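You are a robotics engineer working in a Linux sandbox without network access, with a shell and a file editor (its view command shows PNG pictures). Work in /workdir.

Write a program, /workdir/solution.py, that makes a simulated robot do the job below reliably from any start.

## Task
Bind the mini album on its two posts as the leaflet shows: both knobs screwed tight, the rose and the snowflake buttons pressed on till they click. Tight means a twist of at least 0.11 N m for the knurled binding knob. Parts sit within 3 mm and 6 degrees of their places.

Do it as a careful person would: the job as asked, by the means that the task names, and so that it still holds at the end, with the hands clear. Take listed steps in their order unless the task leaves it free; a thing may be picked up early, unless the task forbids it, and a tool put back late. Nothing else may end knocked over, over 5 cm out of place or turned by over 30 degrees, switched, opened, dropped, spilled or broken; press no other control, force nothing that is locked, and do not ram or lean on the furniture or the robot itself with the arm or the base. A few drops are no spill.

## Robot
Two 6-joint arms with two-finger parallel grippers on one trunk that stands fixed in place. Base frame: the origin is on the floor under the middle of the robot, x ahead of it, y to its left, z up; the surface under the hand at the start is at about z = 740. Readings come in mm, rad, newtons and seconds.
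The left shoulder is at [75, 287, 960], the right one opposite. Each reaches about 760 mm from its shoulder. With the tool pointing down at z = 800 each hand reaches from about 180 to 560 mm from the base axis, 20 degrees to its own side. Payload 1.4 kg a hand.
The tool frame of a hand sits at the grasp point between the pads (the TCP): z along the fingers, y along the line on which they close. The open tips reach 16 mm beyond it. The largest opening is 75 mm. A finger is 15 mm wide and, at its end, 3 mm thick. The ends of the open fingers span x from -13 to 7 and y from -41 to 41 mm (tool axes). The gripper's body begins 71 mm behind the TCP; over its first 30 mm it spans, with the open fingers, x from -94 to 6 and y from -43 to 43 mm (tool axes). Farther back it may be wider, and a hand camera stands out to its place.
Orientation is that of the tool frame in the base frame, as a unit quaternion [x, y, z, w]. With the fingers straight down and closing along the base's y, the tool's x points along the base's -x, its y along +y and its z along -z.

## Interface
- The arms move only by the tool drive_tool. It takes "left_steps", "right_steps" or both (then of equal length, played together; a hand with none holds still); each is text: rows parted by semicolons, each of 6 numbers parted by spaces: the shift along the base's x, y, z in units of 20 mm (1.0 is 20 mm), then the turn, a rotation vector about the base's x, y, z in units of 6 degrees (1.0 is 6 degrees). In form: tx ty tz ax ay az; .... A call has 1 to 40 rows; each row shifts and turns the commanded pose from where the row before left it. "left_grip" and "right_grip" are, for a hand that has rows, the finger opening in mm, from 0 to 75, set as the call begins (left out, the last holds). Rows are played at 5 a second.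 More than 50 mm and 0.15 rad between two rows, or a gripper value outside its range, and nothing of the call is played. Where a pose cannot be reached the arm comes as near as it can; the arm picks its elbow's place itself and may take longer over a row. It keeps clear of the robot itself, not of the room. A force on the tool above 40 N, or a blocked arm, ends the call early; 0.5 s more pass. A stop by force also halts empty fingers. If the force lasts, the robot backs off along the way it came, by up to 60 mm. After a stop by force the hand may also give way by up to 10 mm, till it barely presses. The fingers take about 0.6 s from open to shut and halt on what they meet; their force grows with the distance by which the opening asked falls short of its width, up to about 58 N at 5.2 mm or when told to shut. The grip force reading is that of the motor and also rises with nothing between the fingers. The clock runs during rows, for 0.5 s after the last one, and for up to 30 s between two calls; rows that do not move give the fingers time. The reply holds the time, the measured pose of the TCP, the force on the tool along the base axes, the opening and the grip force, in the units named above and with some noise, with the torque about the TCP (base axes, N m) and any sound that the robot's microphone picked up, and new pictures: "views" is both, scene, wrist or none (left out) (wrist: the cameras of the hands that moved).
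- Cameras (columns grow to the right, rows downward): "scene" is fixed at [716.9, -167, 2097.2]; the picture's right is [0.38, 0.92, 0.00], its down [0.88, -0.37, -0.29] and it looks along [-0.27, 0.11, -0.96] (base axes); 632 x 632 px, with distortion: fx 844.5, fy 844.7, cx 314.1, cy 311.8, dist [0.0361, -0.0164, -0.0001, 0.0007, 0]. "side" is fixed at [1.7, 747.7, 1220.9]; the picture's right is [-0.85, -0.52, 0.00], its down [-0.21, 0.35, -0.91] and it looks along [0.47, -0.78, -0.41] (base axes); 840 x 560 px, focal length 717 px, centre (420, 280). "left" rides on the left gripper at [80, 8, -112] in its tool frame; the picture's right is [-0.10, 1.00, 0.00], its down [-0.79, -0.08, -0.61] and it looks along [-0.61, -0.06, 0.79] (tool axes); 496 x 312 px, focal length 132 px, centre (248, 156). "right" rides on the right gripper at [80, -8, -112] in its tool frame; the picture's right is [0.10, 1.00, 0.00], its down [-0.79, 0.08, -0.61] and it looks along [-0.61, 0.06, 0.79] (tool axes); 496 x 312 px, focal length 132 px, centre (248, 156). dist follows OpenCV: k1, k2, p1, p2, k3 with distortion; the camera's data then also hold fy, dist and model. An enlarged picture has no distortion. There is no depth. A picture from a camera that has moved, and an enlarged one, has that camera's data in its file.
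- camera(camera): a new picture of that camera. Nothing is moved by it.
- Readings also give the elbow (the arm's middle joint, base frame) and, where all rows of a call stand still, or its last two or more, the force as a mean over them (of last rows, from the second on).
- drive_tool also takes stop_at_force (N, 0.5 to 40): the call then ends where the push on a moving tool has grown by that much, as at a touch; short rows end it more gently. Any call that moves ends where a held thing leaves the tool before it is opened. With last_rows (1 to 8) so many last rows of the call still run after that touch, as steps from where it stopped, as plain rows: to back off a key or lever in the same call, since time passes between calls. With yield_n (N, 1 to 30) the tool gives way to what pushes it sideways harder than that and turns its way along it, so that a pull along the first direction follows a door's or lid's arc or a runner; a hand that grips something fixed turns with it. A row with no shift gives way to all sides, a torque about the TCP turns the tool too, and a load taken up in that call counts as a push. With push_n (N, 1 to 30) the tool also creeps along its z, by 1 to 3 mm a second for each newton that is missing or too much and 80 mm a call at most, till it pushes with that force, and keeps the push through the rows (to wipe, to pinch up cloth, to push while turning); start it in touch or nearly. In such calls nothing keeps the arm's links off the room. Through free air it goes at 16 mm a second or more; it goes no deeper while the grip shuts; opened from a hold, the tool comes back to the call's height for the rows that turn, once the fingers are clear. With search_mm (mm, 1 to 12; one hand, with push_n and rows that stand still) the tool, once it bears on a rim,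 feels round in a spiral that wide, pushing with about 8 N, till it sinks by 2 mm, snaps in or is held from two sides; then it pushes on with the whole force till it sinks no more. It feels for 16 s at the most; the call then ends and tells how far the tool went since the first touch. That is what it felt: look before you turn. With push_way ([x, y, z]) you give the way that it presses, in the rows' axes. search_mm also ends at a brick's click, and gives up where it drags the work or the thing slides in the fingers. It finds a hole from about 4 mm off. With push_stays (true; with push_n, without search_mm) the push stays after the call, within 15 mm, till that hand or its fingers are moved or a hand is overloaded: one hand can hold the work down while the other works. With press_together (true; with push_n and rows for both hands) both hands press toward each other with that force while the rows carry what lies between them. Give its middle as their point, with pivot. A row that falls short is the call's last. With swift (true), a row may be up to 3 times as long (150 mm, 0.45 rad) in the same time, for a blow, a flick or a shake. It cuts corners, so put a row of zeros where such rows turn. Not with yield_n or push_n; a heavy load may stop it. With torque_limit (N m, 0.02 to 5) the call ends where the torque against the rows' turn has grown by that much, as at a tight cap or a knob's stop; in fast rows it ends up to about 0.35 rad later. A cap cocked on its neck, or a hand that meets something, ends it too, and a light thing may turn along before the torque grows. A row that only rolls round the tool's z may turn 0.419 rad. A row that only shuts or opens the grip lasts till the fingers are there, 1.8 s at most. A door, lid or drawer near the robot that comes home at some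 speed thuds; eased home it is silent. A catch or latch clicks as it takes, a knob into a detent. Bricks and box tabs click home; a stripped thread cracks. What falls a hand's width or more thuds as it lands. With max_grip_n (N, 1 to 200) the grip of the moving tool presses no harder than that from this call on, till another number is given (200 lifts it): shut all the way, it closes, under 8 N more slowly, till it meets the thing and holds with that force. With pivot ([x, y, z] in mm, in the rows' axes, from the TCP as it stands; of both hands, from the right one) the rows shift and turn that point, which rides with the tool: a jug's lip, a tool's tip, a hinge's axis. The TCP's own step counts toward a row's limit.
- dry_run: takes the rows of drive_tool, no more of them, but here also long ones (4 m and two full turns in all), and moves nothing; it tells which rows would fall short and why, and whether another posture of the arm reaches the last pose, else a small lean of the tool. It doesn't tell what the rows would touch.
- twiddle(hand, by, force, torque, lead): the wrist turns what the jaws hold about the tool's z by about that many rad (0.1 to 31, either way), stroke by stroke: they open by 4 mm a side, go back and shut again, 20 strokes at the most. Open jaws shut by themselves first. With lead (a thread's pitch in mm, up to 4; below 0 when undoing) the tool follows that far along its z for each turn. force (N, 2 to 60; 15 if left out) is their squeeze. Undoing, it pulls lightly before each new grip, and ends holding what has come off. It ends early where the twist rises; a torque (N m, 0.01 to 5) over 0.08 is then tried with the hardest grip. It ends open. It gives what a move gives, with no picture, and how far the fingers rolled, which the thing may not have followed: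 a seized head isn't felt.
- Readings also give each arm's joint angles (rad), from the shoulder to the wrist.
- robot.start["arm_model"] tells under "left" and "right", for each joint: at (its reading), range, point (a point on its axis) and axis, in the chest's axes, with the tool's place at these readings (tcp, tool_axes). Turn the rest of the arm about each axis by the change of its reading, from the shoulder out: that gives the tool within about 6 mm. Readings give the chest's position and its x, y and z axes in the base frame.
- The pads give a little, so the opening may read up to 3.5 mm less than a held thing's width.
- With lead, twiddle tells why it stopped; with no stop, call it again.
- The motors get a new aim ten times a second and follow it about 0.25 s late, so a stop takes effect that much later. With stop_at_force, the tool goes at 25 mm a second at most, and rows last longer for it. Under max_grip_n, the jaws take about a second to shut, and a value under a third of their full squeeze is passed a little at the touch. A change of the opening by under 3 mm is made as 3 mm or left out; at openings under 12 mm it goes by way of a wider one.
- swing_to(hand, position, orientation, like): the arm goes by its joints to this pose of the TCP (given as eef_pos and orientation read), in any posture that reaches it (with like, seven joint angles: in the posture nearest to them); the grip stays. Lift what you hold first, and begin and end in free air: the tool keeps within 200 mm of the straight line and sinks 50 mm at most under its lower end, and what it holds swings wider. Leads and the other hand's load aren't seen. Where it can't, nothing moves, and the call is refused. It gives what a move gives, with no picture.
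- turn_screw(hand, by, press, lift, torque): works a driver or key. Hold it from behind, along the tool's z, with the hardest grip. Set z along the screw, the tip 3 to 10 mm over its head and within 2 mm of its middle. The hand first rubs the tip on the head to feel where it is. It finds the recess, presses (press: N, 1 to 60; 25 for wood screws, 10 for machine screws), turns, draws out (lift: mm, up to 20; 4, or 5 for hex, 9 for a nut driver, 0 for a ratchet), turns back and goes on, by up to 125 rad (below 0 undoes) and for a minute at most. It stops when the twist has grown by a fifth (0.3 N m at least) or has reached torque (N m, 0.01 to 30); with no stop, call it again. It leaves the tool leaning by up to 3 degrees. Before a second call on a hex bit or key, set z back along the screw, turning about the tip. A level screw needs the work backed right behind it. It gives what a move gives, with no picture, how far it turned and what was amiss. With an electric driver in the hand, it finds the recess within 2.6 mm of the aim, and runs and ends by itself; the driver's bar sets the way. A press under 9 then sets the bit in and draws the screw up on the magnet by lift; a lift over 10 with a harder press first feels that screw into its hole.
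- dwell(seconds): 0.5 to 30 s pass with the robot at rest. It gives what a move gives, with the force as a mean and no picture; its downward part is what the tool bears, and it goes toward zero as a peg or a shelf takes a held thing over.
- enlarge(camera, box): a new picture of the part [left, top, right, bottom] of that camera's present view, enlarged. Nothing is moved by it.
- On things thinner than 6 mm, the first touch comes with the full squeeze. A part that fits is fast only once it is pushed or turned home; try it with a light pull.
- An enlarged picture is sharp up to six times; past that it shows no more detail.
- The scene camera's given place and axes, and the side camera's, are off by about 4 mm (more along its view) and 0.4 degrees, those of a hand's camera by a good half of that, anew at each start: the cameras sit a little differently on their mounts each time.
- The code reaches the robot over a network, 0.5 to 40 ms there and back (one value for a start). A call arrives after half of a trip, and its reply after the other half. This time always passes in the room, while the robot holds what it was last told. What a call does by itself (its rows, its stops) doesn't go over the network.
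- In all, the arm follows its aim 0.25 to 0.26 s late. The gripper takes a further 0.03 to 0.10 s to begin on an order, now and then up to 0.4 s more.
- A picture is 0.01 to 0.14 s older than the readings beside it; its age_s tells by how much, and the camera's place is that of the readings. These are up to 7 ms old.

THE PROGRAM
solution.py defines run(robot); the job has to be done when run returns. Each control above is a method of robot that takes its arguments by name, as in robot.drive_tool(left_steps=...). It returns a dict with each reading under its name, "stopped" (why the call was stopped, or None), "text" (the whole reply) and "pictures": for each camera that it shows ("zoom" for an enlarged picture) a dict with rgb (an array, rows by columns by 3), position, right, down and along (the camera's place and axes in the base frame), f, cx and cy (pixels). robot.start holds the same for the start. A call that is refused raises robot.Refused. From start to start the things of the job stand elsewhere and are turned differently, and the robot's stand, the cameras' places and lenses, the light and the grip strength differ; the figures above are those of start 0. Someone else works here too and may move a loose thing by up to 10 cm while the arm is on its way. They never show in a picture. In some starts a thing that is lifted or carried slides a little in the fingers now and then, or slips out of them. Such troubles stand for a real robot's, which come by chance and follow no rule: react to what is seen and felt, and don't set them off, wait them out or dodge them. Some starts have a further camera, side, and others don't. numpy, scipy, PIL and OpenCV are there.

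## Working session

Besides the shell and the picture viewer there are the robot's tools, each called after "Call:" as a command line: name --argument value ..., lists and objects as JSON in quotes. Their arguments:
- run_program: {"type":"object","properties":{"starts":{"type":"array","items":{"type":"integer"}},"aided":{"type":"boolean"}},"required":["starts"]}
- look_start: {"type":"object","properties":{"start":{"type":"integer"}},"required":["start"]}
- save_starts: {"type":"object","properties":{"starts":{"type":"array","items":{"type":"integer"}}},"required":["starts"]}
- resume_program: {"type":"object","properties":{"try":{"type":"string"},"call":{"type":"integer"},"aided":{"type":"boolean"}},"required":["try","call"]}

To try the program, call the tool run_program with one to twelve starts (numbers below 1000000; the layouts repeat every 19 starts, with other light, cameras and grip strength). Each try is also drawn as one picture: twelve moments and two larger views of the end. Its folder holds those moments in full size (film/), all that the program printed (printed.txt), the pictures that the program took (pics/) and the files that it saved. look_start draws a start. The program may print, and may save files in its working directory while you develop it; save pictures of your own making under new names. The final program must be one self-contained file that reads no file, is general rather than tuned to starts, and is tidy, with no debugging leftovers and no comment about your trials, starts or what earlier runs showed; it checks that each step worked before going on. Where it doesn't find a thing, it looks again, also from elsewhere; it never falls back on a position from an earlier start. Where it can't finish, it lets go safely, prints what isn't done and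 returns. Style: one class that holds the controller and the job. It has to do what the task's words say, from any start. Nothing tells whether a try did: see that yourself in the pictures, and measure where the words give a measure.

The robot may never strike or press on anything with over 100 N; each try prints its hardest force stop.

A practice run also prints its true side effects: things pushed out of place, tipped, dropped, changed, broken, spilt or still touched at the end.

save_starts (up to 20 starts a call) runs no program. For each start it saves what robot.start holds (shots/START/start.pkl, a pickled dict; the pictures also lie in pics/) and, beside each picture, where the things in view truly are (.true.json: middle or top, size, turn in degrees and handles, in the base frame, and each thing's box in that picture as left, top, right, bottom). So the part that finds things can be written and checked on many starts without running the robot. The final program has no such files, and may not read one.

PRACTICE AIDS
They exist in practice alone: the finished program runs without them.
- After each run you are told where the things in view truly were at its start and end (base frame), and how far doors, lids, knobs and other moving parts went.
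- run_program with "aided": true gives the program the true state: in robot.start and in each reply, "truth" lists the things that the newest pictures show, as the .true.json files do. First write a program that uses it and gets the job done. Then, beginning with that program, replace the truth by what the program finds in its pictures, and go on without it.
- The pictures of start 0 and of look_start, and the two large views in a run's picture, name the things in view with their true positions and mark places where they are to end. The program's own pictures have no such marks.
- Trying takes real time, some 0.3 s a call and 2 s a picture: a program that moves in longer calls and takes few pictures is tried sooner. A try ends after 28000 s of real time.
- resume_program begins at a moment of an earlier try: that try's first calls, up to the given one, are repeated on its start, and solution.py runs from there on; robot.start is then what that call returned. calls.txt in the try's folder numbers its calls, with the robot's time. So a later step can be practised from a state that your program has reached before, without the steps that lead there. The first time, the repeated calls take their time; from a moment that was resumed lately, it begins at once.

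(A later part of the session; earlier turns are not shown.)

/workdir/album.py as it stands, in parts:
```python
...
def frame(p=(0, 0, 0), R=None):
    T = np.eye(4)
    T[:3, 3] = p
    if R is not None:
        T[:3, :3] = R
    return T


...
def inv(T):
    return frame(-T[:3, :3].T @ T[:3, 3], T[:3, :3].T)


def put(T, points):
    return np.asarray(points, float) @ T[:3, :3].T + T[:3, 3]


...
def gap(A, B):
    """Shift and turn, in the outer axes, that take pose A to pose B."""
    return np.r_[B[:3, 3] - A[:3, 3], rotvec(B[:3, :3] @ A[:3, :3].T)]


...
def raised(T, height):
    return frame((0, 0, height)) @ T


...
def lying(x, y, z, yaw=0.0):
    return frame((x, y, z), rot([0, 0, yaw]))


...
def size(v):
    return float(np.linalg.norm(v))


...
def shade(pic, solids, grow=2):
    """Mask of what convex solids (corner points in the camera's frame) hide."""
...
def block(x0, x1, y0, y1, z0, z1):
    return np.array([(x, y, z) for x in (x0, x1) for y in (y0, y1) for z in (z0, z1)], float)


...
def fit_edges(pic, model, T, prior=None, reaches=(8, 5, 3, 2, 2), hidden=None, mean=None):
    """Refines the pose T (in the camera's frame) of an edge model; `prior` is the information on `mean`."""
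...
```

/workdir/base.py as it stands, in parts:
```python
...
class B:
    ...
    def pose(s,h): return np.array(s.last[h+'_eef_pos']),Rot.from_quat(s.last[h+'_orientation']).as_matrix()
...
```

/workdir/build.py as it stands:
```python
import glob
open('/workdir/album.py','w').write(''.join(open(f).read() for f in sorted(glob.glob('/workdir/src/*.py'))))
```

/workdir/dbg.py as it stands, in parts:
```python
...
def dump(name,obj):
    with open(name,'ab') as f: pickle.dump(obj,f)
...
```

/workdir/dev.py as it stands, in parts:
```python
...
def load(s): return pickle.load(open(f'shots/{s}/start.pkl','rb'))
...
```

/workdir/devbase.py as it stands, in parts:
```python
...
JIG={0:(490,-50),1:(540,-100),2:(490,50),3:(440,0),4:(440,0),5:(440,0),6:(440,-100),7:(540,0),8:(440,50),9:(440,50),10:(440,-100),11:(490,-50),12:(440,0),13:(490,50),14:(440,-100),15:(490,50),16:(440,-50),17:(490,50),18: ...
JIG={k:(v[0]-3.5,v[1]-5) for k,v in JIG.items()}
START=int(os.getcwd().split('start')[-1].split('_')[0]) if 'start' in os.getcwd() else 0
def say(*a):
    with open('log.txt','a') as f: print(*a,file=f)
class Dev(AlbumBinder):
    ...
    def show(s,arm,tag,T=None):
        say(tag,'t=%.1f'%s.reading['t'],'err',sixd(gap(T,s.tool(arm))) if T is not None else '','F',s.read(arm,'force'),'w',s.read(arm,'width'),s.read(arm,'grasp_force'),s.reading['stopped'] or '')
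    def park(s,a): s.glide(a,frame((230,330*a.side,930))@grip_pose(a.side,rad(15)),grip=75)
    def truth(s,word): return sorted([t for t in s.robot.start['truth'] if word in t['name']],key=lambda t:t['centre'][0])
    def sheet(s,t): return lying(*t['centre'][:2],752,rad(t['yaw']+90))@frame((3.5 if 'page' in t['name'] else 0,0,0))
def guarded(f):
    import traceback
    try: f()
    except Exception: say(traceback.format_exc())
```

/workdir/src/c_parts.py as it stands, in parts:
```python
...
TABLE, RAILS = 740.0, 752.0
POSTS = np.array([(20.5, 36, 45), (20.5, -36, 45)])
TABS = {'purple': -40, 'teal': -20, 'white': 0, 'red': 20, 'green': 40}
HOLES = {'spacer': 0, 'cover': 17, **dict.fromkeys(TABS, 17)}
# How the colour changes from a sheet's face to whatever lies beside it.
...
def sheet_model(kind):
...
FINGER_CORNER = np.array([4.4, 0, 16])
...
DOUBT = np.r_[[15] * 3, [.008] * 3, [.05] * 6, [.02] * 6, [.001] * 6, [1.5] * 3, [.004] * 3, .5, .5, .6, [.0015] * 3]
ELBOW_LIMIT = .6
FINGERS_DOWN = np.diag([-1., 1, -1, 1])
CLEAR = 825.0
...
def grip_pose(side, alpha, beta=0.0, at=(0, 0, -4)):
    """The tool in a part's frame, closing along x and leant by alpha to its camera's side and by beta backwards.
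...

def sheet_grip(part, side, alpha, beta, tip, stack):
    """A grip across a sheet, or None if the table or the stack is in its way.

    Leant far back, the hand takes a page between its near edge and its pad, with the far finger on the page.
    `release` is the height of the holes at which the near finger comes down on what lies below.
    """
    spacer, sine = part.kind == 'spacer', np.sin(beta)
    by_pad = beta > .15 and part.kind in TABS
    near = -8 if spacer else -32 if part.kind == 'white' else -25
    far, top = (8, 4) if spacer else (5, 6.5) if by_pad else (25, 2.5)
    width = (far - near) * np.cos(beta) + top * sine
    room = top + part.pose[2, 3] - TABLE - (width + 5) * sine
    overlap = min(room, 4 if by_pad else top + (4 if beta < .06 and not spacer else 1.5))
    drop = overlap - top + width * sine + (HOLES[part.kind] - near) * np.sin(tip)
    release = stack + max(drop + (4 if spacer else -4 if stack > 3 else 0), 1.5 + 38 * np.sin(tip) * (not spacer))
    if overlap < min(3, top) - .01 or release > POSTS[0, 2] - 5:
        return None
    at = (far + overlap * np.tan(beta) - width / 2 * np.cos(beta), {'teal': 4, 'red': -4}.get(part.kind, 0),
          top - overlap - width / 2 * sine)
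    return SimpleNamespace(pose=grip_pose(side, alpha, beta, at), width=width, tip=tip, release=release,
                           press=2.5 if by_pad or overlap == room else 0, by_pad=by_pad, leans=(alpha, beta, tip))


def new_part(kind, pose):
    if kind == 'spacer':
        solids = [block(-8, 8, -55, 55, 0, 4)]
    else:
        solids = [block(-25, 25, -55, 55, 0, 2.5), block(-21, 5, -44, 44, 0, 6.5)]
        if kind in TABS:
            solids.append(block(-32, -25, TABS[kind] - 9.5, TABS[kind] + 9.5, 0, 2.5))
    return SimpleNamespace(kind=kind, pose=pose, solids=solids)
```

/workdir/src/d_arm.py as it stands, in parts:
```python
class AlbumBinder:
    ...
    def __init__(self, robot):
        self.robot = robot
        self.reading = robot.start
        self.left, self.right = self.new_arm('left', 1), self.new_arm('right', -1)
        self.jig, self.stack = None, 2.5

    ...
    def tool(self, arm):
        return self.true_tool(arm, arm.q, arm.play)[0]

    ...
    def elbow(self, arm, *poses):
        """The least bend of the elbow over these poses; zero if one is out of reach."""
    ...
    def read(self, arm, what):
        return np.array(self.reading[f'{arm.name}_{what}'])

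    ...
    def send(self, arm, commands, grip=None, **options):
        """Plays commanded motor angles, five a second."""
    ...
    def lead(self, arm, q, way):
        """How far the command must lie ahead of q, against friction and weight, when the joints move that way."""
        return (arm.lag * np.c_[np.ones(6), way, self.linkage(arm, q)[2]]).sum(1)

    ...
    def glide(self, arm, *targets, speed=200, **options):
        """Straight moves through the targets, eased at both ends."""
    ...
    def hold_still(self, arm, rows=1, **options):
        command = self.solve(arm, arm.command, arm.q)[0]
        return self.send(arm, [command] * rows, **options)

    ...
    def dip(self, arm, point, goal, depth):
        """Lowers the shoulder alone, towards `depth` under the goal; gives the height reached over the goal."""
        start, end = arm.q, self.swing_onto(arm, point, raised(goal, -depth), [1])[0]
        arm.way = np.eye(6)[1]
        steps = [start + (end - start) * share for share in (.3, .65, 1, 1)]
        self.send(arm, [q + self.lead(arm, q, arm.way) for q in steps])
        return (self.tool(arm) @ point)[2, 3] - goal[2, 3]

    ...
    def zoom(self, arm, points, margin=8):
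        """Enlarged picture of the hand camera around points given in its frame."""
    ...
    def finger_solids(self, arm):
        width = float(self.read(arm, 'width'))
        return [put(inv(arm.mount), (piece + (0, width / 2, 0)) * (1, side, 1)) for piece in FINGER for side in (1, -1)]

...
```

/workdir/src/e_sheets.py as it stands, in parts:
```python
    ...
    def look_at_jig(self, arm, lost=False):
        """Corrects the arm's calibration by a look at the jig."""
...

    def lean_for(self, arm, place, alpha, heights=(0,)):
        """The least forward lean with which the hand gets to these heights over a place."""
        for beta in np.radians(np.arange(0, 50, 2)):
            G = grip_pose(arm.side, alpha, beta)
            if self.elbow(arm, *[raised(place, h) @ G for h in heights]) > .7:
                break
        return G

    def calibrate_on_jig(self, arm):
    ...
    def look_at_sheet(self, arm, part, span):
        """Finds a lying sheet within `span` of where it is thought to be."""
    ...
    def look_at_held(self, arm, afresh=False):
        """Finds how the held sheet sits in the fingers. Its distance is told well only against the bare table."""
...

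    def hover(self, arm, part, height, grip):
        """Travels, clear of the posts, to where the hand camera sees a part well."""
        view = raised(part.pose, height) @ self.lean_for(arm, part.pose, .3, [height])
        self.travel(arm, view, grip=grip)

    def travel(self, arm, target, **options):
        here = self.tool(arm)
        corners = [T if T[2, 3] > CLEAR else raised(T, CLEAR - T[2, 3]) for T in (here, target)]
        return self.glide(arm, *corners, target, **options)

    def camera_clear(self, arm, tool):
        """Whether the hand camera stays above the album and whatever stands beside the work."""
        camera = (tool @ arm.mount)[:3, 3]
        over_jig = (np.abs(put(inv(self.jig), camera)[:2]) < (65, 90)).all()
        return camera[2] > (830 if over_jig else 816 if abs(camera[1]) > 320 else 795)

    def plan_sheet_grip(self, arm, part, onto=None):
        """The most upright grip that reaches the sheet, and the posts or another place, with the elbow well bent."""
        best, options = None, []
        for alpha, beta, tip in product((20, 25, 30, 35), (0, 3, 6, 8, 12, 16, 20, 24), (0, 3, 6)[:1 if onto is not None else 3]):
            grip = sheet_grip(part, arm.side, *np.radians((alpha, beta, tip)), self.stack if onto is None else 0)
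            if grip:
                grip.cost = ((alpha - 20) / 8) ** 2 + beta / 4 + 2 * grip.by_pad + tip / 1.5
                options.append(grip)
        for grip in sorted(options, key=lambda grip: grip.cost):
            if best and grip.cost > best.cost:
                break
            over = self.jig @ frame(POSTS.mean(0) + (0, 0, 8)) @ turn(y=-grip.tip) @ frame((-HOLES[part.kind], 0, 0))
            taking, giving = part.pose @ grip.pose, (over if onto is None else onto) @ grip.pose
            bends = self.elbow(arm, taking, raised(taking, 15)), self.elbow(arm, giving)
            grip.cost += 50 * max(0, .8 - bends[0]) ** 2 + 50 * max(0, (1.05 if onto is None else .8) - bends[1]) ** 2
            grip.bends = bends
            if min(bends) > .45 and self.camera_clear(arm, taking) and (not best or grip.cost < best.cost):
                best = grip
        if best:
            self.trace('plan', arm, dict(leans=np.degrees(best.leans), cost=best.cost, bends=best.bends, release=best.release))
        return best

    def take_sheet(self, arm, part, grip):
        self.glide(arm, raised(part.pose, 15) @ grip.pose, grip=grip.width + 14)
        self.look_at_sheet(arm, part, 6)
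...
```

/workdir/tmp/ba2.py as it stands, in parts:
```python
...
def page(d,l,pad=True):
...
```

View /workdir/tmp/a.png

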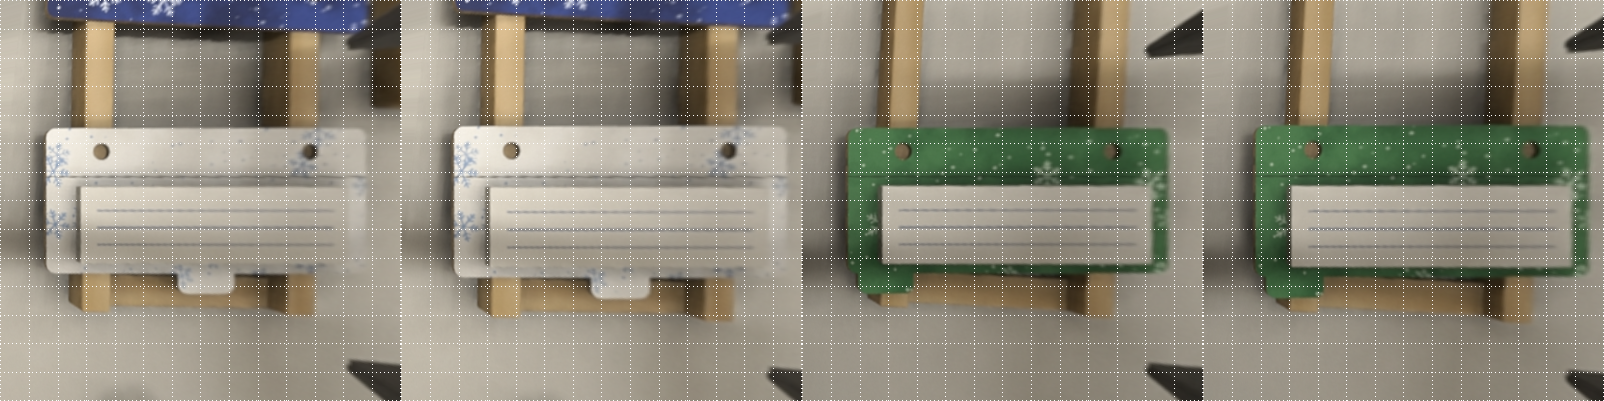

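```bash
cd /workdir
python - <<'EOF'
import re
s=open('src/e_sheets.py').read()
head=s[:s.index('    def hover(self')]
new='''    def hover(self, arm, part, height, grip):
        """Travels to where the hand camera sees a part well."""
        view = raised(part.pose, height) @ self.lean_for(arm, part.pose, .3, [height])
        self.travel(arm, view, grip=grip)

    def travel(self, arm, target, **options):
        """Goes over the posts' height and keeps in front of the leaflet, which stands behind the jig."""
        first, last = [raised(T, max(0, CLEAR - T[2, 3])) for T in (self.tool(arm), target)]
        corners, lane = [first, last], self.jig[0, 3] + 60
        if abs(first[1, 3] - last[1, 3]) > 60:
            corners[1:1] = [frame((min(0, lane - T[0, 3]), 0, 0)) @ T for T in (first, last) if T[0, 3] > lane]
        return self.glide(arm, *corners, target, **options)

    def rest(self, arm):
        self.travel(arm, frame((300, 290 * arm.side, 900)) @ grip_pose(arm.side, .26))

    def settle(self, arm, target, tolerance=1.5, **options):
        """Goes to a pose nearby, and corrects until the tool is over it."""
        aim = target
        for _ in range(4):
            self.glide(arm, aim, speed=60, **options)
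            miss = gap(self.tool(arm), target)
            if size(miss[:2]) < tolerance:
                break
            aim = frame(miss[:3] / 2) @ aim

    def holds(self, arm, width):
        return abs(self.read(arm, 'width') + 1.1 - width) < 2

    def camera_clear(self, arm, tool):
        """Whether the hand camera stays above the album and whatever stands beside the work."""
        camera = (tool @ arm.mount)[:3, 3]
        over_jig = (np.abs(put(inv(self.jig), camera)[:2]) < (65, 90)).all()
        return camera[2] > (830 if over_jig else 820 if abs(camera[1]) > 300 else 795)

    # ------------------------------------------------------------ pages, spacers and cover

    def plan_sheet_grip(self, arm, part, onto=None):
        """The most upright grip that reaches the sheet, and the posts or another place, with the elbow well bent."""
        best, options = None, []
        for alpha, beta in product((20, 25, 30, 35), (0, 3, 6, 8, 12, 16, 20, 24)):
            grip = sheet_grip(part, arm.side, np.radians(alpha), np.radians(beta), 0 if onto else self.stack)
            if grip:
                grip.cost = ((alpha - 20) / 8) ** 2 + beta / 4 + 2 * grip.by_pad
                options.append(grip)
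        over = onto.pose if onto else self.jig @ frame(POSTS.mean(0) + (-HOLES[part.kind], 0, 8))
        for grip in sorted(options, key=lambda grip: grip.cost):
            taking = part.pose @ grip.pose
            if best and grip.cost > best.cost or not self.camera_clear(arm, taking):
                continue
            bends = self.elbow(arm, taking, raised(taking, 20)), self.elbow(arm, over @ grip.pose)
            grip.cost += 50 * max(0, .8 - bends[0]) ** 2 + 50 * max(0, (.8 if onto else 1.05) - bends[1]) ** 2
            grip.bends = bends
            if min(bends) > .45 and (not best or grip.cost < best.cost):
                best = grip
        return best

    def plan_fetch(self, part):
        """The arm and the grip for a sheet, and the place to move it to first if no grip reaches the posts."""
        arms = sorted((self.left, self.right), key=lambda arm: -arm.side * (part.pose - self.jig)[1, 3])
        for arm in arms:
            grip = self.plan_sheet_grip(arm, part)
            if grip:
                return arm, grip, None
        for place in sorted(self.vacant, key=lambda place: size((place.pose - self.jig)[:2, 3])):
            there = new_part(part.kind, place.pose, place.floor)
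            if (place.kind == 'spacer') == (part.kind == 'spacer') and any(self.plan_sheet_grip(a, there) for a in arms):
                for arm in arms:
                    grip = self.plan_sheet_grip(arm, part, there)
                    if grip:
                        return arm, grip, place
        raise Stuck(f'the {part.kind} sheet is out of reach')

    def take_sheet(self, arm, part, grip):
        self.hover(arm, part, 55, grip.width + 14)
        if not self.look_at_sheet(arm, part, 18):
            return False
        self.glide(arm, raised(part.pose, grip.clearance) @ grip.pose)
        if not self.look_at_sheet(arm, part, 6):
            return False
        self.settle(arm, raised(part.pose, grip.clearance) @ grip.pose, 2)
        target = part.pose @ grip.pose
        self.glide(arm, raised(target, -grip.press), speed=60, free=False)
        self.trace('down', arm, dict(miss=gap(target, self.tool(arm))))
        if (self.tool(arm) - target)[2, 3] < 4:
            self.hold_still(arm, 3, grip=0, max_grip_n=32)
        self.trace('shut', arm, dict(miss=gap(target, self.tool(arm)), w=self.read(arm, 'width') - grip.width))
        if not self.holds(arm, grip.width):
            self.let_go(arm, 35)
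            return False
        held = inv(self.tool(arm)) @ part.pose
        arm.part, arm.held = part, frame((0, inv(grip.pose)[1, 3] - held[1, 3], 0)) @ held
        self.glide(arm, raised(self.tool(arm), 30), speed=100)
        self.look_at_held(arm, afresh=True)
        return True

    def set_down(self, arm, place):
        part = arm.part
        self.travel(arm, raised(place.pose, 20) @ inv(arm.held))
        self.glide(arm, raised(place.pose, 1) @ inv(arm.held), speed=60, free=False)
        self.let_go(arm, 35)
        part.pose, part.floor = place.pose, place.floor

    def thread_sheet(self, arm, grip):
        """Puts the held sheet's holes over the posts and takes it down as far as it goes."""
        holes, depth = frame((HOLES[arm.part.kind], 0, 0)), POSTS[0, 2] - grip.release
        tips = self.jig @ frame(POSTS.mean(0))

        def over(height, x=0):
            return frame((x, 0, height)) @ tips @ inv(arm.held @ holes)

        def height():
            return (self.tool(arm) @ arm.held @ holes - tips)[2, 3]

        self.travel(arm, over(16))
        for shift in TRIALS:
            if not self.holds(arm, grip.width):
                break
            self.look_at_held(arm)
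            self.glide(arm, over(7), speed=60)
            if not self.look_at_jig(arm):
                self.look_at_jig(arm, lost=True)
            goal = frame((*shift, 0)) @ tips
            miss = self.aim(arm, arm.held @ holes, goal, spread=36)
            z = self.dip(arm, arm.held @ holes, goal, 6)
            self.trace('dip', arm, dict(miss=miss, z=z))
            if z < -2:
                for level, x in ((-11, -2), (-17, 1), (-depth, 0)):
                    self.glide(arm, over(max(level, -depth), x), speed=40, free=False)
                    self.trace('deeper', arm, dict(offset=(self.tool(arm) @ arm.held @ holes - tips)[:3, 3], z=height()))
                    if height() > level + 5.5 or level <= -depth:
                        break
                if height() < -min(5.5, depth - 2):
                    return self.holds(arm, grip.width)
            self.glide(arm, over(14), speed=60, free=False)
        return False

    def let_go(self, arm, rise):
        """Takes the load off the arm, opens the fingers and lifts the hand."""
        here = self.tool(arm)
        arm.way = np.zeros(6)
        self.send(arm, [arm.q + self.lead(arm, arm.q, arm.way)] * 2)
        self.hold_still(arm, 2, grip=self.read(arm, 'width') + 11)
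        arm.held = arm.part = None
        self.glide(arm, raised(here, rise), speed=100, free=False)

    def press_down(self, arm, thickness):
        """Pushes the top sheet down the posts with the shut fingertips, as it may hang where the thread ends."""
        spot, tip = self.jig @ frame((23, 0, 0)), frame(FINGER_CORNER)
        lean = self.lean_for(arm, spot, .4, (self.stack, 55), .95)[:3, :3]
        passed = (self.stack + LEDGE) / 2 + thickness - 1

        def over(height, shift=(0, 0)):
            return spot @ frame((*shift, height), lean) @ inv(tip)

        def height():
            return (self.tool(arm) @ tip - spot)[2, 3]

        self.glide(arm, over(54), speed=100, grip=0)
        for shift in np.array([(-3, 0), (0, 3), (0, -3), (2, 0)] * 3):
            self.settle(arm, over(50))
            for drag in (shift, -shift / 2):
                self.glide(arm, over(LEDGE + thickness - 8, drag), speed=40, free=False)
                self.trace('tamp', arm, dict(offset=(self.tool(arm) @ tip - spot)[:3, 3]))
                if height() < LEDGE + thickness - 4.5:
                    self.glide(arm, over(self.stack + thickness - 3), speed=60, free=False)
                    self.trace('tamped', arm, dict(z=height() - self.stack - thickness))
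                if height() < passed:
                    self.glide(arm, over(60), speed=100, free=False)
                    return True
        self.glide(arm, over(60), speed=100, free=False)
        return thickness + self.stack > LEDGE - 2

    def bind_sheet(self, part):
        thickness = 4 if part.kind == 'spacer' else 2.3
        for _ in range(8):
            arm, grip, place = self.plan_fetch(part)
            self.trace('plan', arm, dict(leans=np.degrees(grip.leans), cost=grip.cost, bends=grip.bends, relay=bool(place)))
            if self.take_sheet(arm, part, grip):
                origin = new_part(part.kind, part.pose, part.floor)
                if not place and self.thread_sheet(arm, grip):
                    self.vacant.append(origin)
                    self.let_go(arm, max(10, self.jig[2, 3] + 62 - self.tool(arm)[2, 3]))
                    if not self.press_down(arm, thickness):
                        raise Stuck(f'the {part.kind} sheet hangs on the posts')
                    self.stack += thickness
                    self.trace('seated', arm, part)
                    return self.rest(arm)
                if self.holds(arm, grip.width):
                    self.set_down(arm, place or origin)
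                    self.vacant = [other for other in self.vacant if other is not place] + [origin] * bool(place)
                    self.rest(arm)
                    continue
            arm.held = arm.part = None
            self.rest(arm)
            self.find_again(part)
        raise Stuck(f'the {part.kind} sheet would not go onto the posts')
'''
head=head.replace('''    def lean_for(self, arm, place, alpha, heights=(0,)):''','''    def lean_for(self, arm, place, alpha, heights=(0,), bend=.7):''').replace('''for h in heights]) > .7:''','''for h in heights]) > bend:''')
open('src/e_sheets.py','w').write(head+new)
s=open('src/c_parts.py').read()
s=s.replace("POSTS = np.array([(20.5, 36, 45), (20.5, -36, 45)])\n","POSTS = np.array([(20.5, 36, 45), (20.5, -36, 45)])\nLEDGE = 36.7  # where the posts' thread ends in a small step\n")
s=s.replace("ELBOW_LIMIT = .6\n","""# Shifts of the aim, one for each try at a hole, against errors that looking doesn't show.
TRIALS = [(0, 0), (0, 0), (0, 1), (0, -1), (0, 0), (1, 0), (-1, 0), (0, 2), (0, -2), (1, 1), (-1, -1), (1, -1), (-1, 1)] * 2
""")
a=s.index('def sheet_grip'); b=s.index('def new_part')
s=s[:a]+'''def sheet_grip(part, side, alpha, beta, stack):
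    """A grip across a sheet, or None if what lies under it, or the stack, is in the way.

    Leant far back, the hand takes a page between its near edge and its pad, with the far finger on the page.
    `release` is the height of the holes at which the near finger comes down on what lies below.
    """
    spacer, sine = part.kind == 'spacer', np.sin(beta)
    by_pad = beta > .15 and part.kind in TABS
    near = -8 if spacer else -32 if part.kind == 'white' else -25
    far, top = (8, 4) if spacer else (5, 6.5) if by_pad else (25, 2.5)
    width = (far - near) * np.cos(beta) + top * sine
    room = top + part.pose[2, 3] - part.floor - (width + 5) * sine
    overlap = min(room, 4 if by_pad else top + (4 if beta < .06 and not spacer else 1.5))
    drop = overlap - top + width * sine
    release = stack + max(drop + (4 if spacer else -4 if stack > 3 else 0), 1.5)
    if overlap < min(3, top) - .5 or release > POSTS[0, 2] - 5:
        return None
    at = (far + overlap * np.tan(beta) - width / 2 * np.cos(beta), {'teal': 4, 'red': -4}.get(part.kind, 0),
          top - overlap - width / 2 * sine)
    return SimpleNamespace(pose=grip_pose(side, alpha, beta, at), width=width, release=release, by_pad=by_pad,
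                           press=2.5 if by_pad or overlap == room else 0, clearance=drop + 7 * sine + 14,
                           leans=(alpha, beta))


'''+s[b:]
s=s.replace("def new_part(kind, pose):","def new_part(kind, pose, floor=TABLE):").replace("pose=pose, solids=solids)","pose=pose, floor=floor, solids=solids)")
s=s.rstrip('\n')+'''


class Stuck(Exception):
    """The job can't go on."""


'''
open('src/c_parts.py','w').write(s)
s=open('src/d_arm.py').read()
s=s.replace("self.jig, self.stack = None, 2.5","self.jig, self.stack, self.vacant = None, 2.5, []")
open('src/d_arm.py','w').write(s)
EOF
python build.py
cat >> devbase.py <<'EOF'
def keep_state(s,name='state.pkl'):
    pickle.dump({k:v for k,v in s.__dict__.items() if k!='robot'},open(name,'wb'))
def resumed(cls,robot,path):
    s=cls.__new__(cls); s.__dict__.update(pickle.load(open(path,'rb'))); s.robot=robot; return s
EOF
cat > solution.py <<'EOF'
import sys; sys.path.insert(0,'/workdir')
from devbase import *
class X(Dev):
    def trace(s,tag,a,pic=None,*r,**kw):
        if tag=='seated':
            part=pic; sp=part.kind=='spacer'
            seat=s.jig@frame((20.5 if sp else 3.5,0,s.stack-(4 if sp else 2.3)))
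            s.hold_still(a,2,grip=70); s.look_at_jig(a)
            T0=inv(s.camera(a))@seat; pic=s.zoom(a,put(T0,block(-35,35,-60,60,0,42)),3); hid=shade(pic,s.finger_solids(a))
            f=fit_edges(pic,sheet_model(part.kind),T0,np.diag([1,1,1,1e4,1e3,1e3]),(4,3,2),hid); return super().trace('seated',a,pic,f,T0,hid,kind=part.kind)
        super().trace(tag,a,pic,*r,**kw)
    def find_again(s,part): say('lost',part.kind)
    def job(s):
        s.jig=lying(*JIG[START%19],752); L,R=s.left,s.right
        for a in (L,R): s.park(a)
        for a in (R,L):
            s.calibrate_on_jig(a); s.rest(a)
        spacers=[new_part('spacer',s.sheet(t)) for t in s.truth('spacer')][::-1]
        order=[]
        for k,sp in zip(('purple','teal','white','red','green'),spacers): order+=[new_part(k,s.sheet(s.truth(k)[0]),744 if k in('white','green') else 740),sp]
        order.append(new_part('cover',s.sheet(s.truth('cover')[0])))
        s.small=[t for t in s.robot.start['truth'] if any(w in t['name'] for w in ('knob','rose','button'))]
        for part in order:
            say('=====',part.kind,'t=%.0f'%s.reading['t'])
            s.bind_sheet(part)
        keep_state(s)
def run(robot): guarded(X(robot).job)
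EOF
cat > tmp/stat.py <<'EOF'
import sys,re,glob
num=lambda t: [float(x) for x in re.findall(r'-?\d+\.?\d*',t)]
for d in sorted(glob.glob(f'/workdir/runs/{sys.argv[1]}_start'+(sys.argv[2] if len(sys.argv)>2 else '*'))):
    print(d.split('/')[-1]); out=''; n=0
    for l in open(d+'/log.txt'):
        if l.startswith('====='): print(out) if out else None; out=l.split()[1].ljust(7); n=0
        elif ' plan ' in l: out+=' '+'/'.join('%d'%x for x in num(l.split('[')[1].split(']')[0]))+('R' if 'relay=1' in l else '')
        elif ' down ' in l: out+=' dz%.0f'%num(l.split('[')[1])[2]
        elif ' shut ' in l: w=float(l.split('w=')[1]); out+=' dw%.1f'%w if abs(w+1.1)>.6 else ''
        elif ' dip ' in l: out+=f' {float(l.split("z=")[1]):.1f}'; n=0
        elif ' deeper ' in l: out+='>%.0f'%float(l.split('z=')[1])
        elif ' tamp ' in l: out+=' T%.0f'%num(l.split('[')[1])[2]
        elif ' tamped ' in l: out+='=%.1f'%float(l.split('z=')[1])
        elif 'seated' in l: out+='  seat '+l.split()[3]
        elif l.startswith(('lost','FAILED','Trace','album.')): out+=' '+l.strip()
    print(out)
EOF
python -c "import solution"
```

```text
(no output)
```

Call:
run_program --starts '[1,7,0,14,17,3]' --aided true

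```text
start 1: the program ran to its end; ended at 605 s after 329 calls; force stops 0; side effects: alb back on the floor; alb page0 on the floor; alb page1 on the floor; alb page2 on the floor; alb spacer3 on the floor; alb spacer4 on the floor; picture: runs/016_start1/film.png
truly, at the start (base frame, mm): purple album page middle [504.0, 192.0, 755.0], turned -94.0 degrees; spacer strip middle [465.0, -275.0, 754.0], turned -89.0 degrees; teal album page middle [619.0, 47.0, 755.0], turned -93.0 degrees; spacer strip middle [511.0, -275.0, 754.0], turned -92.0 degrees; white album page middle [447.0, 47.0, 755.0], turned -89.0 degrees; spacer strip middle [557.0, -275.0, 754.0], turned -90.0 degrees; red album page middle [590.0, 183.0, 755.0], turned -97.0 degrees; spacer strip middle [603.0, -275.0, 754.0], turned -88.0 degrees; green album page middle [419.0, 201.0, 755.0], turned -93.0 degrees; spacer strip middle [649.0, -275.0, 754.0], turned -91.0 degrees; album front cover middle [536.0, 47.0, 756.0], turned -92.0 degrees; knurled binding knob middle [645.0, -123.0, 747.0], turned 35.0 degrees; knurled binding knob middle [374.0, -291.0, 747.0], turned -24.0 degrees; paper rose middle [354.0, 64.0, 747.0], turned 139.0 degrees; snowflake button middle [455.0, -363.0, 744.0], turned 87.0 degrees; snowflake button middle [417.0, -240.0, 744.0], turned -58.0 degrees
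truly, at the end (base frame, mm): purple album page middle [105.0, 291.0, 6.0], turned -76.0 degrees; spacer strip middle [465.0, -275.0, 754.0], turned -89.0 degrees; teal album page middle [105.0, 291.0, 13.0], turned -76.0 degrees; spacer strip middle [511.0, -275.0, 754.0], turned -92.0 degrees; white album page middle [105.0, 291.0, 19.0], turned -76.0 degrees; spacer strip middle [557.0, -275.0, 754.0], turned -90.0 degrees; red album page middle [619.0, 177.0, 755.0], turned -97.0 degrees; spacer strip middle [125.0, 296.0, 14.0], turned -76.0 degrees; green album page middle [448.0, 194.0, 755.0], turned -93.0 degrees; spacer strip middle [125.0, 296.0, 7.0], turned -76.0 degrees; album front cover middle [543.0, 44.0, 756.0], turned -92.0 degrees; knurled binding knob middle [645.0, -123.0, 747.0], turned 35.0 degrees; knurled binding knob middle [374.0, -291.0, 747.0], turned -24.0 degrees; paper rose middle [354.0, 64.0, 747.0], turned 139.0 degrees; snowflake button middle [455.0, -363.0, 744.0], turned 87.0 degrees; snowflake button middle [417.0, -240.0, 744.0], turned -58.0 degrees

start 7: the program ran to its end; ended at 1273 s after 774 calls; force stops 0; side effects: none; picture: runs/016_start7/film.png
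truly, at the start (base frame, mm): purple album page middle [515.0, 284.0, 755.0], turned -90.0 degrees; spacer strip middle [468.0, -201.0, 754.0], turned -84.0 degrees; teal album page middle [621.0, 144.0, 755.0], turned -97.0 degrees; spacer strip middle [514.0, -196.0, 754.0], turned -87.0 degrees; white album page middle [450.0, 156.0, 755.0], turned -93.0 degrees; spacer strip middle [559.0, -192.0, 754.0], turned -85.0 degrees; red album page middle [601.0, 281.0, 755.0], turned -93.0 degrees; spacer strip middle [605.0, -188.0, 754.0], turned -83.0 degrees; green album page middle [429.0, 288.0, 755.0], turned -89.0 degrees; spacer strip middle [651.0, -183.0, 754.0], turned -86.0 degrees; album front cover middle [539.0, 150.0, 756.0], turned -96.0 degrees; knurled binding knob middle [458.0, -75.0, 747.0], turned -177.0 degrees; knurled binding knob middle [342.0, -112.0, 747.0], turned -44.0 degrees; paper rose middle [348.0, 13.0, 747.0], turned -111.0 degrees; snowflake button middle [400.0, 50.0, 744.0], turned 124.0 degrees; snowflake button middle [394.0, -240.0, 744.0], turned 173.0 degrees
truly, at the end (base frame, mm): purple album page middle [536.0, -5.0, 758.0], turned -90.0 degrees; spacer strip middle [556.0, -5.0, 784.0], turned -90.0 degrees; teal album page middle [535.0, -5.0, 764.0], turned -90.0 degrees; spacer strip middle [556.0, -5.0, 778.0], turned -90.0 degrees; white album page middle [536.0, -5.0, 771.0], turned -90.0 degrees; spacer strip middle [556.0, -5.0, 772.0], turned -90.0 degrees; red album page middle [535.0, -5.0, 777.0], turned -90.0 degrees; spacer strip middle [557.0, -5.0, 765.0], turned -90.0 degrees; green album page middle [536.0, -5.0, 783.0], turned -90.0 degrees; spacer strip middle [556.0, -5.0, 759.0],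 turned -90.0 degrees; album front cover middle [539.0, -5.0, 790.0], turned -90.0 degrees; knurled binding knob middle [458.0, -75.0, 747.0], turned -177.0 degrees; knurled binding knob middle [342.0, -112.0, 747.0], turned -44.0 degrees; paper rose middle [348.0, 13.0, 747.0], turned -111.0 degrees; snowflake button middle [400.0, 50.0, 744.0], turned 124.0 degrees; snowflake button middle [394.0, -240.0, 744.0], turned 173.0 degrees

start 0: the program ran to its end; ended at 614 s after 372 calls; force stops 0; side effects: none; picture: runs/016_start0/film.png
truly, at the start (base frame, mm): purple album page middle [407.0, 263.0, 755.0], turned -84.0 degrees; spacer strip middle [403.0, -206.0, 754.0], turned -110.0 degrees; teal album page middle [500.0, 128.0, 755.0], turned -89.0 degrees; spacer strip middle [446.0, -223.0, 754.0], turned -113.0 degrees; white album page middle [328.0, 116.0, 755.0], turned -85.0 degrees; spacer strip middle [489.0, -240.0, 754.0], turned -111.0 degrees; red album page middle [493.0, 270.0, 755.0], turned -87.0 degrees; spacer strip middle [532.0, -256.0, 754.0], turned -109.0 degrees; green album page middle [322.0, 256.0, 755.0], turned -83.0 degrees; spacer strip middle [574.0, -273.0, 754.0], turned -112.0 degrees; album front cover middle [417.0, 122.0, 756.0], turned -88.0 degrees; knurled binding knob middle [327.0, -149.0, 747.0], turned -83.0 degrees; knurled binding knob middle [343.0, -311.0, 747.0], turned -51.0 degrees; paper rose middle [405.0, -123.0, 747.0], turned -93.0 degrees; snowflake button middle [616.0, -42.0, 744.0], turned -57.0 degrees; snowflake button middle [399.0, -69.0, 744.0], turned -17.0 degrees
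truly, at the end (base frame, mm): purple album page middle [486.0, -55.0, 758.0], turned -90.0 degrees; spacer strip middle [506.0, -54.0, 784.0], turned -90.0 degrees; teal album page middle [486.0, -55.0, 764.0], turned -90.0 degrees; spacer strip middle [506.0, -54.0, 778.0], turned -90.0 degrees; white album page middle [486.0, -54.0, 771.0], turned -90.0 degrees; spacer strip middle [506.0, -54.0, 772.0], turned -90.0 degrees; red album page middle [486.0, -54.0, 777.0], turned -90.0 degrees; spacer strip middle [506.0, -55.0, 765.0], turned -90.0 degrees; green album page middle [486.0, -55.0, 783.0], turned -90.0 degrees; spacer strip middle [507.0, -55.0, 759.0], turned -90.0 degrees; album front cover middle [490.0, -54.0, 790.0], turned -90.0 degrees; knurled binding knob middle [327.0, -149.0, 747.0], turned -83.0 degrees; knurled binding knob middle [343.0, -311.0, 747.0], turned -51.0 degrees; paper rose middle [405.0, -123.0, 747.0], turned -93.0 degrees; snowflake button middle [616.0, -42.0, 744.0], turned -57.0 degrees; snowflake button middle [399.0, -69.0, 744.0], turned -17.0 degrees

start 14: the program ran to its end; ended at 711 s after 444 calls; force stops 0; side effects: none; picture: runs/016_start14/film.png
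truly, at the start (base frame, mm): purple album page middle [561.0, 190.0, 755.0], turned -83.0 degrees; spacer strip middle [365.0, -275.0, 754.0], turned -89.0 degrees; teal album page middle [519.0, 47.0, 755.0], turned -93.0 degrees; spacer strip middle [411.0, -275.0, 754.0], turned -92.0 degrees; white album page middle [347.0, 47.0, 755.0], turned -89.0 degrees; spacer strip middle [457.0, -275.0, 754.0], turned -90.0 degrees; red album page middle [646.0, 198.0, 755.0], turned -86.0 degrees; spacer strip middle [503.0, -275.0, 754.0], turned -88.0 degrees; green album page middle [475.0, 182.0, 755.0], turned -82.0 degrees; spacer strip middle [549.0, -275.0, 754.0], turned -91.0 degrees; album front cover middle [436.0, 47.0, 756.0], turned -92.0 degrees; knurled binding knob middle [563.0, -137.0, 747.0], turned -156.0 degrees; knurled binding knob middle [516.0, -157.0, 747.0], turned 22.0 degrees; paper rose middle [329.0, -390.0, 747.0], turned 115.0 degrees; snowflake button middle [539.0, -369.0, 744.0], turned 114.0 degrees; snowflake button middle [336.0, -192.0, 744.0], turned 76.0 degrees
truly, at the end (base frame, mm): purple album page middle [436.0, -105.0, 758.0], turned -90.0 degrees; spacer strip middle [456.0, -104.0, 784.0], turned -90.0 degrees; teal album page middle [436.0, -105.0, 764.0], turned -90.0 degrees; spacer strip middle [457.0, -104.0, 778.0], turned -90.0 degrees; white album page middle [436.0, -104.0, 771.0], turned -90.0 degrees; spacer strip middle [456.0, -105.0, 772.0], turned -90.0 degrees; red album page middle [435.0, -104.0, 777.0], turned -90.0 degrees; spacer strip middle [456.0, -105.0, 765.0], turned -90.0 degrees; green album page middle [436.0, -105.0, 783.0], turned -90.0 degrees; spacer strip middle [457.0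, -105.0, 759.0], turned -90.0 degrees; album front cover middle [439.0, -105.0, 790.0], turned -90.0 degrees; knurled binding knob middle [563.0, -137.0, 747.0], turned -156.0 degrees; knurled binding knob middle [516.0, -157.0, 747.0], turned 22.0 degrees; paper rose middle [329.0, -390.0, 747.0], turned 115.0 degrees; snowflake button middle [539.0, -369.0, 744.0], turned 114.0 degrees; snowflake button middle [336.0, -192.0, 744.0], turned 76.0 degrees

start 17: the program ran to its end; ended at 901 s after 566 calls; force stops 0; side effects: none; picture: runs/016_start17/film.png
truly, at the start (base frame, mm): purple album page middle [538.0, 361.0, 755.0], turned -87.0 degrees; spacer strip middle [381.0, -117.0, 754.0], turned -91.0 degrees; teal album page middle [559.0, 210.0, 755.0], turned -89.0 degrees; spacer strip middle [427.0, -119.0, 754.0], turned -94.0 degrees; white album page middle [387.0, 199.0, 755.0], turned -85.0 degrees; spacer strip middle [473.0, -120.0, 754.0], turned -92.0 degrees; red album page middle [624.0, 363.0, 755.0], turned -90.0 degrees; spacer strip middle [519.0, -121.0, 754.0], turned -90.0 degrees; green album page middle [452.0, 360.0, 755.0], turned -86.0 degrees; spacer strip middle [565.0, -123.0, 754.0], turned -93.0 degrees; album front cover middle [476.0, 205.0, 756.0], turned -88.0 degrees; knurled binding knob middle [473.0, -252.0, 747.0], turned -40.0 degrees; knurled binding knob middle [295.0, -154.0, 747.0], turned 35.0 degrees; paper rose middle [317.0, 98.0, 747.0], turned 139.0 degrees; snowflake button middle [576.0, -5.0, 744.0], turned 66.0 degrees; snowflake button middle [389.0, 82.0, 744.0], turned -61.0 degrees
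truly, at the end (base frame, mm): purple album page middle [486.0, 45.0, 758.0], turned -90.0 degrees; spacer strip middle [507.0, 46.0, 784.0], turned -90.0 degrees; teal album page middle [486.0, 46.0, 764.0], turned -90.0 degrees; spacer strip middle [507.0, 46.0, 778.0], turned -90.0 degrees; white album page middle [487.0, 46.0, 771.0], turned -90.0 degrees; spacer strip middle [507.0, 45.0, 772.0], turned -90.0 degrees; red album page middle [487.0, 45.0, 777.0], turned -90.0 degrees; spacer strip middle [507.0, 46.0, 765.0], turned -90.0 degrees; green album page middle [486.0, 46.0, 783.0], turned -90.0 degrees; spacer strip middle [506.0, 46.0, 759.0], turned -90.0 degrees; album front cover middle [490.0, 46.0, 790.0], turned -90.0 degrees; knurled binding knob middle [473.0, -252.0, 747.0], turned -40.0 degrees; knurled binding knob middle [295.0, -154.0, 747.0], turned 35.0 degrees; paper rose middle [317.0, 98.0, 747.0], turned 139.0 degrees; snowflake button middle [576.0, -5.0, 744.0], turned 66.0 degrees; snowflake button middle [389.0, 82.0, 744.0], turned -61.0 degrees

start 3: the program ran to its end; ended at 646 s after 404 calls; force stops 0; side effects: none; picture: runs/016_start3/film.png
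truly, at the start (base frame, mm): purple album page middle [402.0, 284.0, 755.0], turned -85.0 degrees; spacer strip middle [309.0, -213.0, 754.0], turned -79.0 degrees; teal album page middle [505.0, 152.0, 755.0], turned -93.0 degrees; spacer strip middle [354.0, -204.0, 754.0], turned -82.0 degrees; white album page middle [333.0, 150.0, 755.0], turned -89.0 degrees; spacer strip middle [400.0, -196.0, 754.0], turned -80.0 degrees; red album page middle [488.0, 288.0, 755.0], turned -88.0 degrees; spacer strip middle [445.0, -188.0, 754.0], turned -78.0 degrees; green album page middle [316.0, 280.0, 755.0], turned -84.0 degrees; spacer strip middle [490.0, -179.0, 754.0], turned -81.0 degrees; album front cover middle [422.0, 151.0, 756.0], turned -92.0 degrees; knurled binding knob middle [549.0, -297.0, 747.0], turned 147.0 degrees; knurled binding knob middle [263.0, -90.0, 747.0], turned 63.0 degrees; paper rose middle [317.0, 59.0, 747.0], turned 142.0 degrees; snowflake button middle [550.0, -91.0, 744.0], turned -45.0 degrees; snowflake button middle [310.0, -81.0, 744.0], turned 43.0 degrees
truly, at the end (base frame, mm): purple album page middle [437.0, -5.0, 758.0], turned -90.0 degrees; spacer strip middle [457.0, -5.0, 784.0], turned -90.0 degrees; teal album page middle [437.0, -6.0, 764.0], turned -90.0 degrees; spacer strip middle [457.0, -5.0, 778.0], turned -90.0 degrees; white album page middle [437.0, -5.0, 771.0], turned -90.0 degrees; spacer strip middle [458.0, -5.0, 772.0], turned -90.0 degrees; red album page middle [437.0, -5.0, 777.0], turned -90.0 degrees; spacer strip middle [458.0, -5.0, 765.0], turned -90.0 degrees; green album page middle [437.0, -6.0, 783.0], turned -90.0 degrees; spacer strip middle [458.0, -5.0, 759.0], turned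 -90.0 degrees; album front cover middle [440.0, -5.0, 790.0], turned -90.0 degrees; knurled binding knob middle [549.0, -297.0, 747.0], turned 147.0 degrees; knurled binding knob middle [263.0, -90.0, 747.0], turned 63.0 degrees; paper rose middle [317.0, 59.0, 747.0], turned 142.0 degrees; snowflake button middle [550.0, -91.0, 744.0], turned -45.0 degrees; snowflake button middle [310.0, -81.0, 744.0], turned 43.0 degrees
```

```bash
cd /workdir && python tmp/stat.py 016
```

```text
016_start0
purple  30/6 dz-1 -3.4>-10>-10 T33=-0.4  seat 0.85
spacer  25/0 dz-1 -7.5>-15>-17>-35 T32=0.3  seat 0.94
teal    30/8 dz0 -6.3>-12>-15>-31 T34=0.1  seat 0.91
spacer  25/0 dz-1 -4.2>-10>-17>-29 T35=-0.1  seat 0.85
white   30/6 dz-4 -3.2>-10>-16>-26 T32=0.1  seat 0.90
spacer  25/0 dz-1 -6.2>-11>-16>-24 T32=0.1  seat 0.94
red     25/12 dz-1 -2.3>-10>-15>-22 T32=-0.2  seat 0.90
spacer  25/0 dz-1 -2.1>-9>-15 T29=0.0  seat 0.96
green   30/8 dz-0 -3.7>-10>-12 T31=0.1  seat 0.89
spacer  25/0 dz-1 -4.9>-9 T34=0.0  seat 0.90
cover   30/8 dz-2 -1.7 -4.9>-5 T37  seat 0.92
016_start1
purple  25/24 dz17 dw13.8 lost purple 25/24 dz16 dw13.8 lost purple 25/24 dz3 0.8 2.0 -4.6>-12>-11 T35 T35 T34=2.7  seat 0.83
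spacer  20/20 dz1 -3.8>-12>-17>-28 T30=1.8  seat 0.94
teal    30/24 dz18 dw12.8 lost teal 30/24 dz3 -2.2>-10>-10 T30=3.8  seat 0.84
spacer  20/8 dz-2 -4.4>-13>-17>-23 T36=1.3  seat 0.94
white   35/16 dz2 -0.1 -0.1 -1.1 0.2 -0.6 0.1 -0.4 -4.2>-12>-18>-19 lost white 35/16 lost white 35/16 lost white 35/16 lost white 35/16 lost white 35/16 lost white 35/16 lost white 35/16 lost white Traceback (most recent call last): album.Stuck: the white sheet would not go onto the posts
016_start14
purple  25/3 dz-2 -5.6>-12>-17>-34 T33=0.5  seat 0.87
spacer  20/0 dz-0 -5.9>-12>-19>-33 T32=0.6  seat 0.94
teal    25/3 dz1 -4.1>-12>-17>-33 T29=-0.1  seat 0.92
spacer  20/0 dz-3 -1.8 -4.6>-10>-10 T30=0.3  seat 0.93
white   25/3 dz-0 -2.8>-17>-17>-25 T31=0.8  seat 0.91
spacer  20/0 dz-2 -5.1>-9>-10 T39 T40 T32=0.1  seat 0.74
red     25/12 dz-1 -4.5>-9>-13>-22 T32=0.3  seat 0.89
spacer  20/0 dz-1 -5.8>-10>-16 T31=-0.2  seat 0.96
green   25/3 dz-0 -5.9>-9>-10 T31=0.0  seat 0.89
spacer  20/0 dz-3 -1.8 -1.1 -1.1 -1.2 -1.2 -2.2>-10 T34=0.7  seat 0.94
cover   25/3 dz-1 -1.8 -2.4>-6 T36  seat 0.95
016_start17
purple  20/0 dz-2 -2.6>-11>-16>-35 T30=0.1  seat 0.89
spacer  25/12 dz2 0.1 -1.1 -0.1 -6.1>-14>-14>-31 T35=1.1  seat 0.66
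teal    20/0 dz-0 -5.5>-10>-17>-30 T32=0.1  seat 0.83
spacer  25/12 dz-2 -4.0>-11>-15>-25 T34=-0.0  seat 0.96
white   20/0 dz-1 -1.6 -6.4>-13>-15>-23 T33=0.1  seat 0.90
spacer  25/12 dz-2 -4.8>-10>-10 T33=0.5  seat 0.71
red     20/12 dz-1 -1.3 -5.7>-11>-17>-22 T32=0.6  seat 0.87
spacer  25/12 dz-4 -1.3 -0.3 -5.1>-9>-9 T32=0.2  seat 0.97
green   20/0 dz-2 -1.4 -2.7>-10>-11 T32=0.3  seat 0.90
spacer  25/12 dz-5 -0.9 -3.7>-4 T35=-0.2  seat 0.98
cover   20/0 dz-1 -4.2>-5 -3.1>-5 -1.8 -2.0 -2.4>-5 -1.1 -1.3 -2.4>-5 -1.1 -1.3 -0.9 -1.1 -4.2>-4 -3.8>-4 -1.1 -3.1>-7 T36  seat 0.74
016_start3
purple  20/0 dz-1 -5.5>-12>-19>-35 T34=0.7  seat 0.79
spacer  20/0 dz-1 0.1 -1.0 -0.8 -6.8>-13>-16>-35 T33=-0.1  seat 0.95
teal    20/0 dz0 -2.5>-10>-11 T29=0.7  seat 0.88
spacer  20/0 dz-1 -4.7>-10>-10 T33=-0.3  seat 0.92
white   20/0 dz-1 -5.5>-13>-16>-28 T32=0.2  seat 0.82
spacer  20/0 dz-1 -4.2>-13>-19>-22 T35=-0.3  seat 0.78
red     20/0 dz0 -2.1>-10>-11 T32=0.1  seat 0.86
spacer  20/0 dz-2 -4.8>-11>-14 T33=-0.1  seat 0.95
green   20/0 dz-2 -4.4>-10>-10 T33=0.4  seat 0.83
spacer  20/0 dz-3 -5.2>-10 T33=-0.6  seat 0.95
cover   20/0 dz-1 -4.6>-6 T38 T36  seat 0.89
016_start7
purple  30/8 dz-1 -2.6>-9>-9 T31=1.0  seat 0.83
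spacer  20/16 dz-2 -1.3 -1.0 -1.4 -8.3>-15>-13>-28 T35=0.6  seat 0.90
teal    20/12 dz-1 -1.6 -5.8>-14>-14>-35 T32=0.9  seat 0.86
spacer  25/12 dz-1 -0.9 -0.2 -0.6 -1.0 -2.5>-11>-15>-23 T33=1.1  seat 0.88
white   30/6 dz0 -0.7 -3.1>-12>-16>-26 T33=1.0  seat 0.79
spacer  25/12 dz1 -1.2 -0.4 -0.5 -1.7 -0.5 -0.8 -0.9 -0.5 -0.8 -1.1 1.2 2.1 0.3 -1.1 -1.6 -0.1 -0.5 -2.1>-19>-14>-18 T27=4.7  seat 0.95
red     30/8 dz1 -1.9 -3.7>-10>-10 T30=0.0  seat 0.84
spacer  25/12 dz-2 -0.7 -0.8 -0.9 -0.8 -1.4 -1.1 -0.8 -0.8 -0.5 -1.3 -0.7 -3.0>-10>-11 T28=1.6  seat 0.96
green   30/8 dz1 -6.6>-13>-12 T33=0.8  seat 0.85
spacer  25/12 dz-2 -0.5 -3.1>-8 T35=1.1  seat 0.95
cover   30/8 dz1 -4.3>-7 T36  seat 0.89
```

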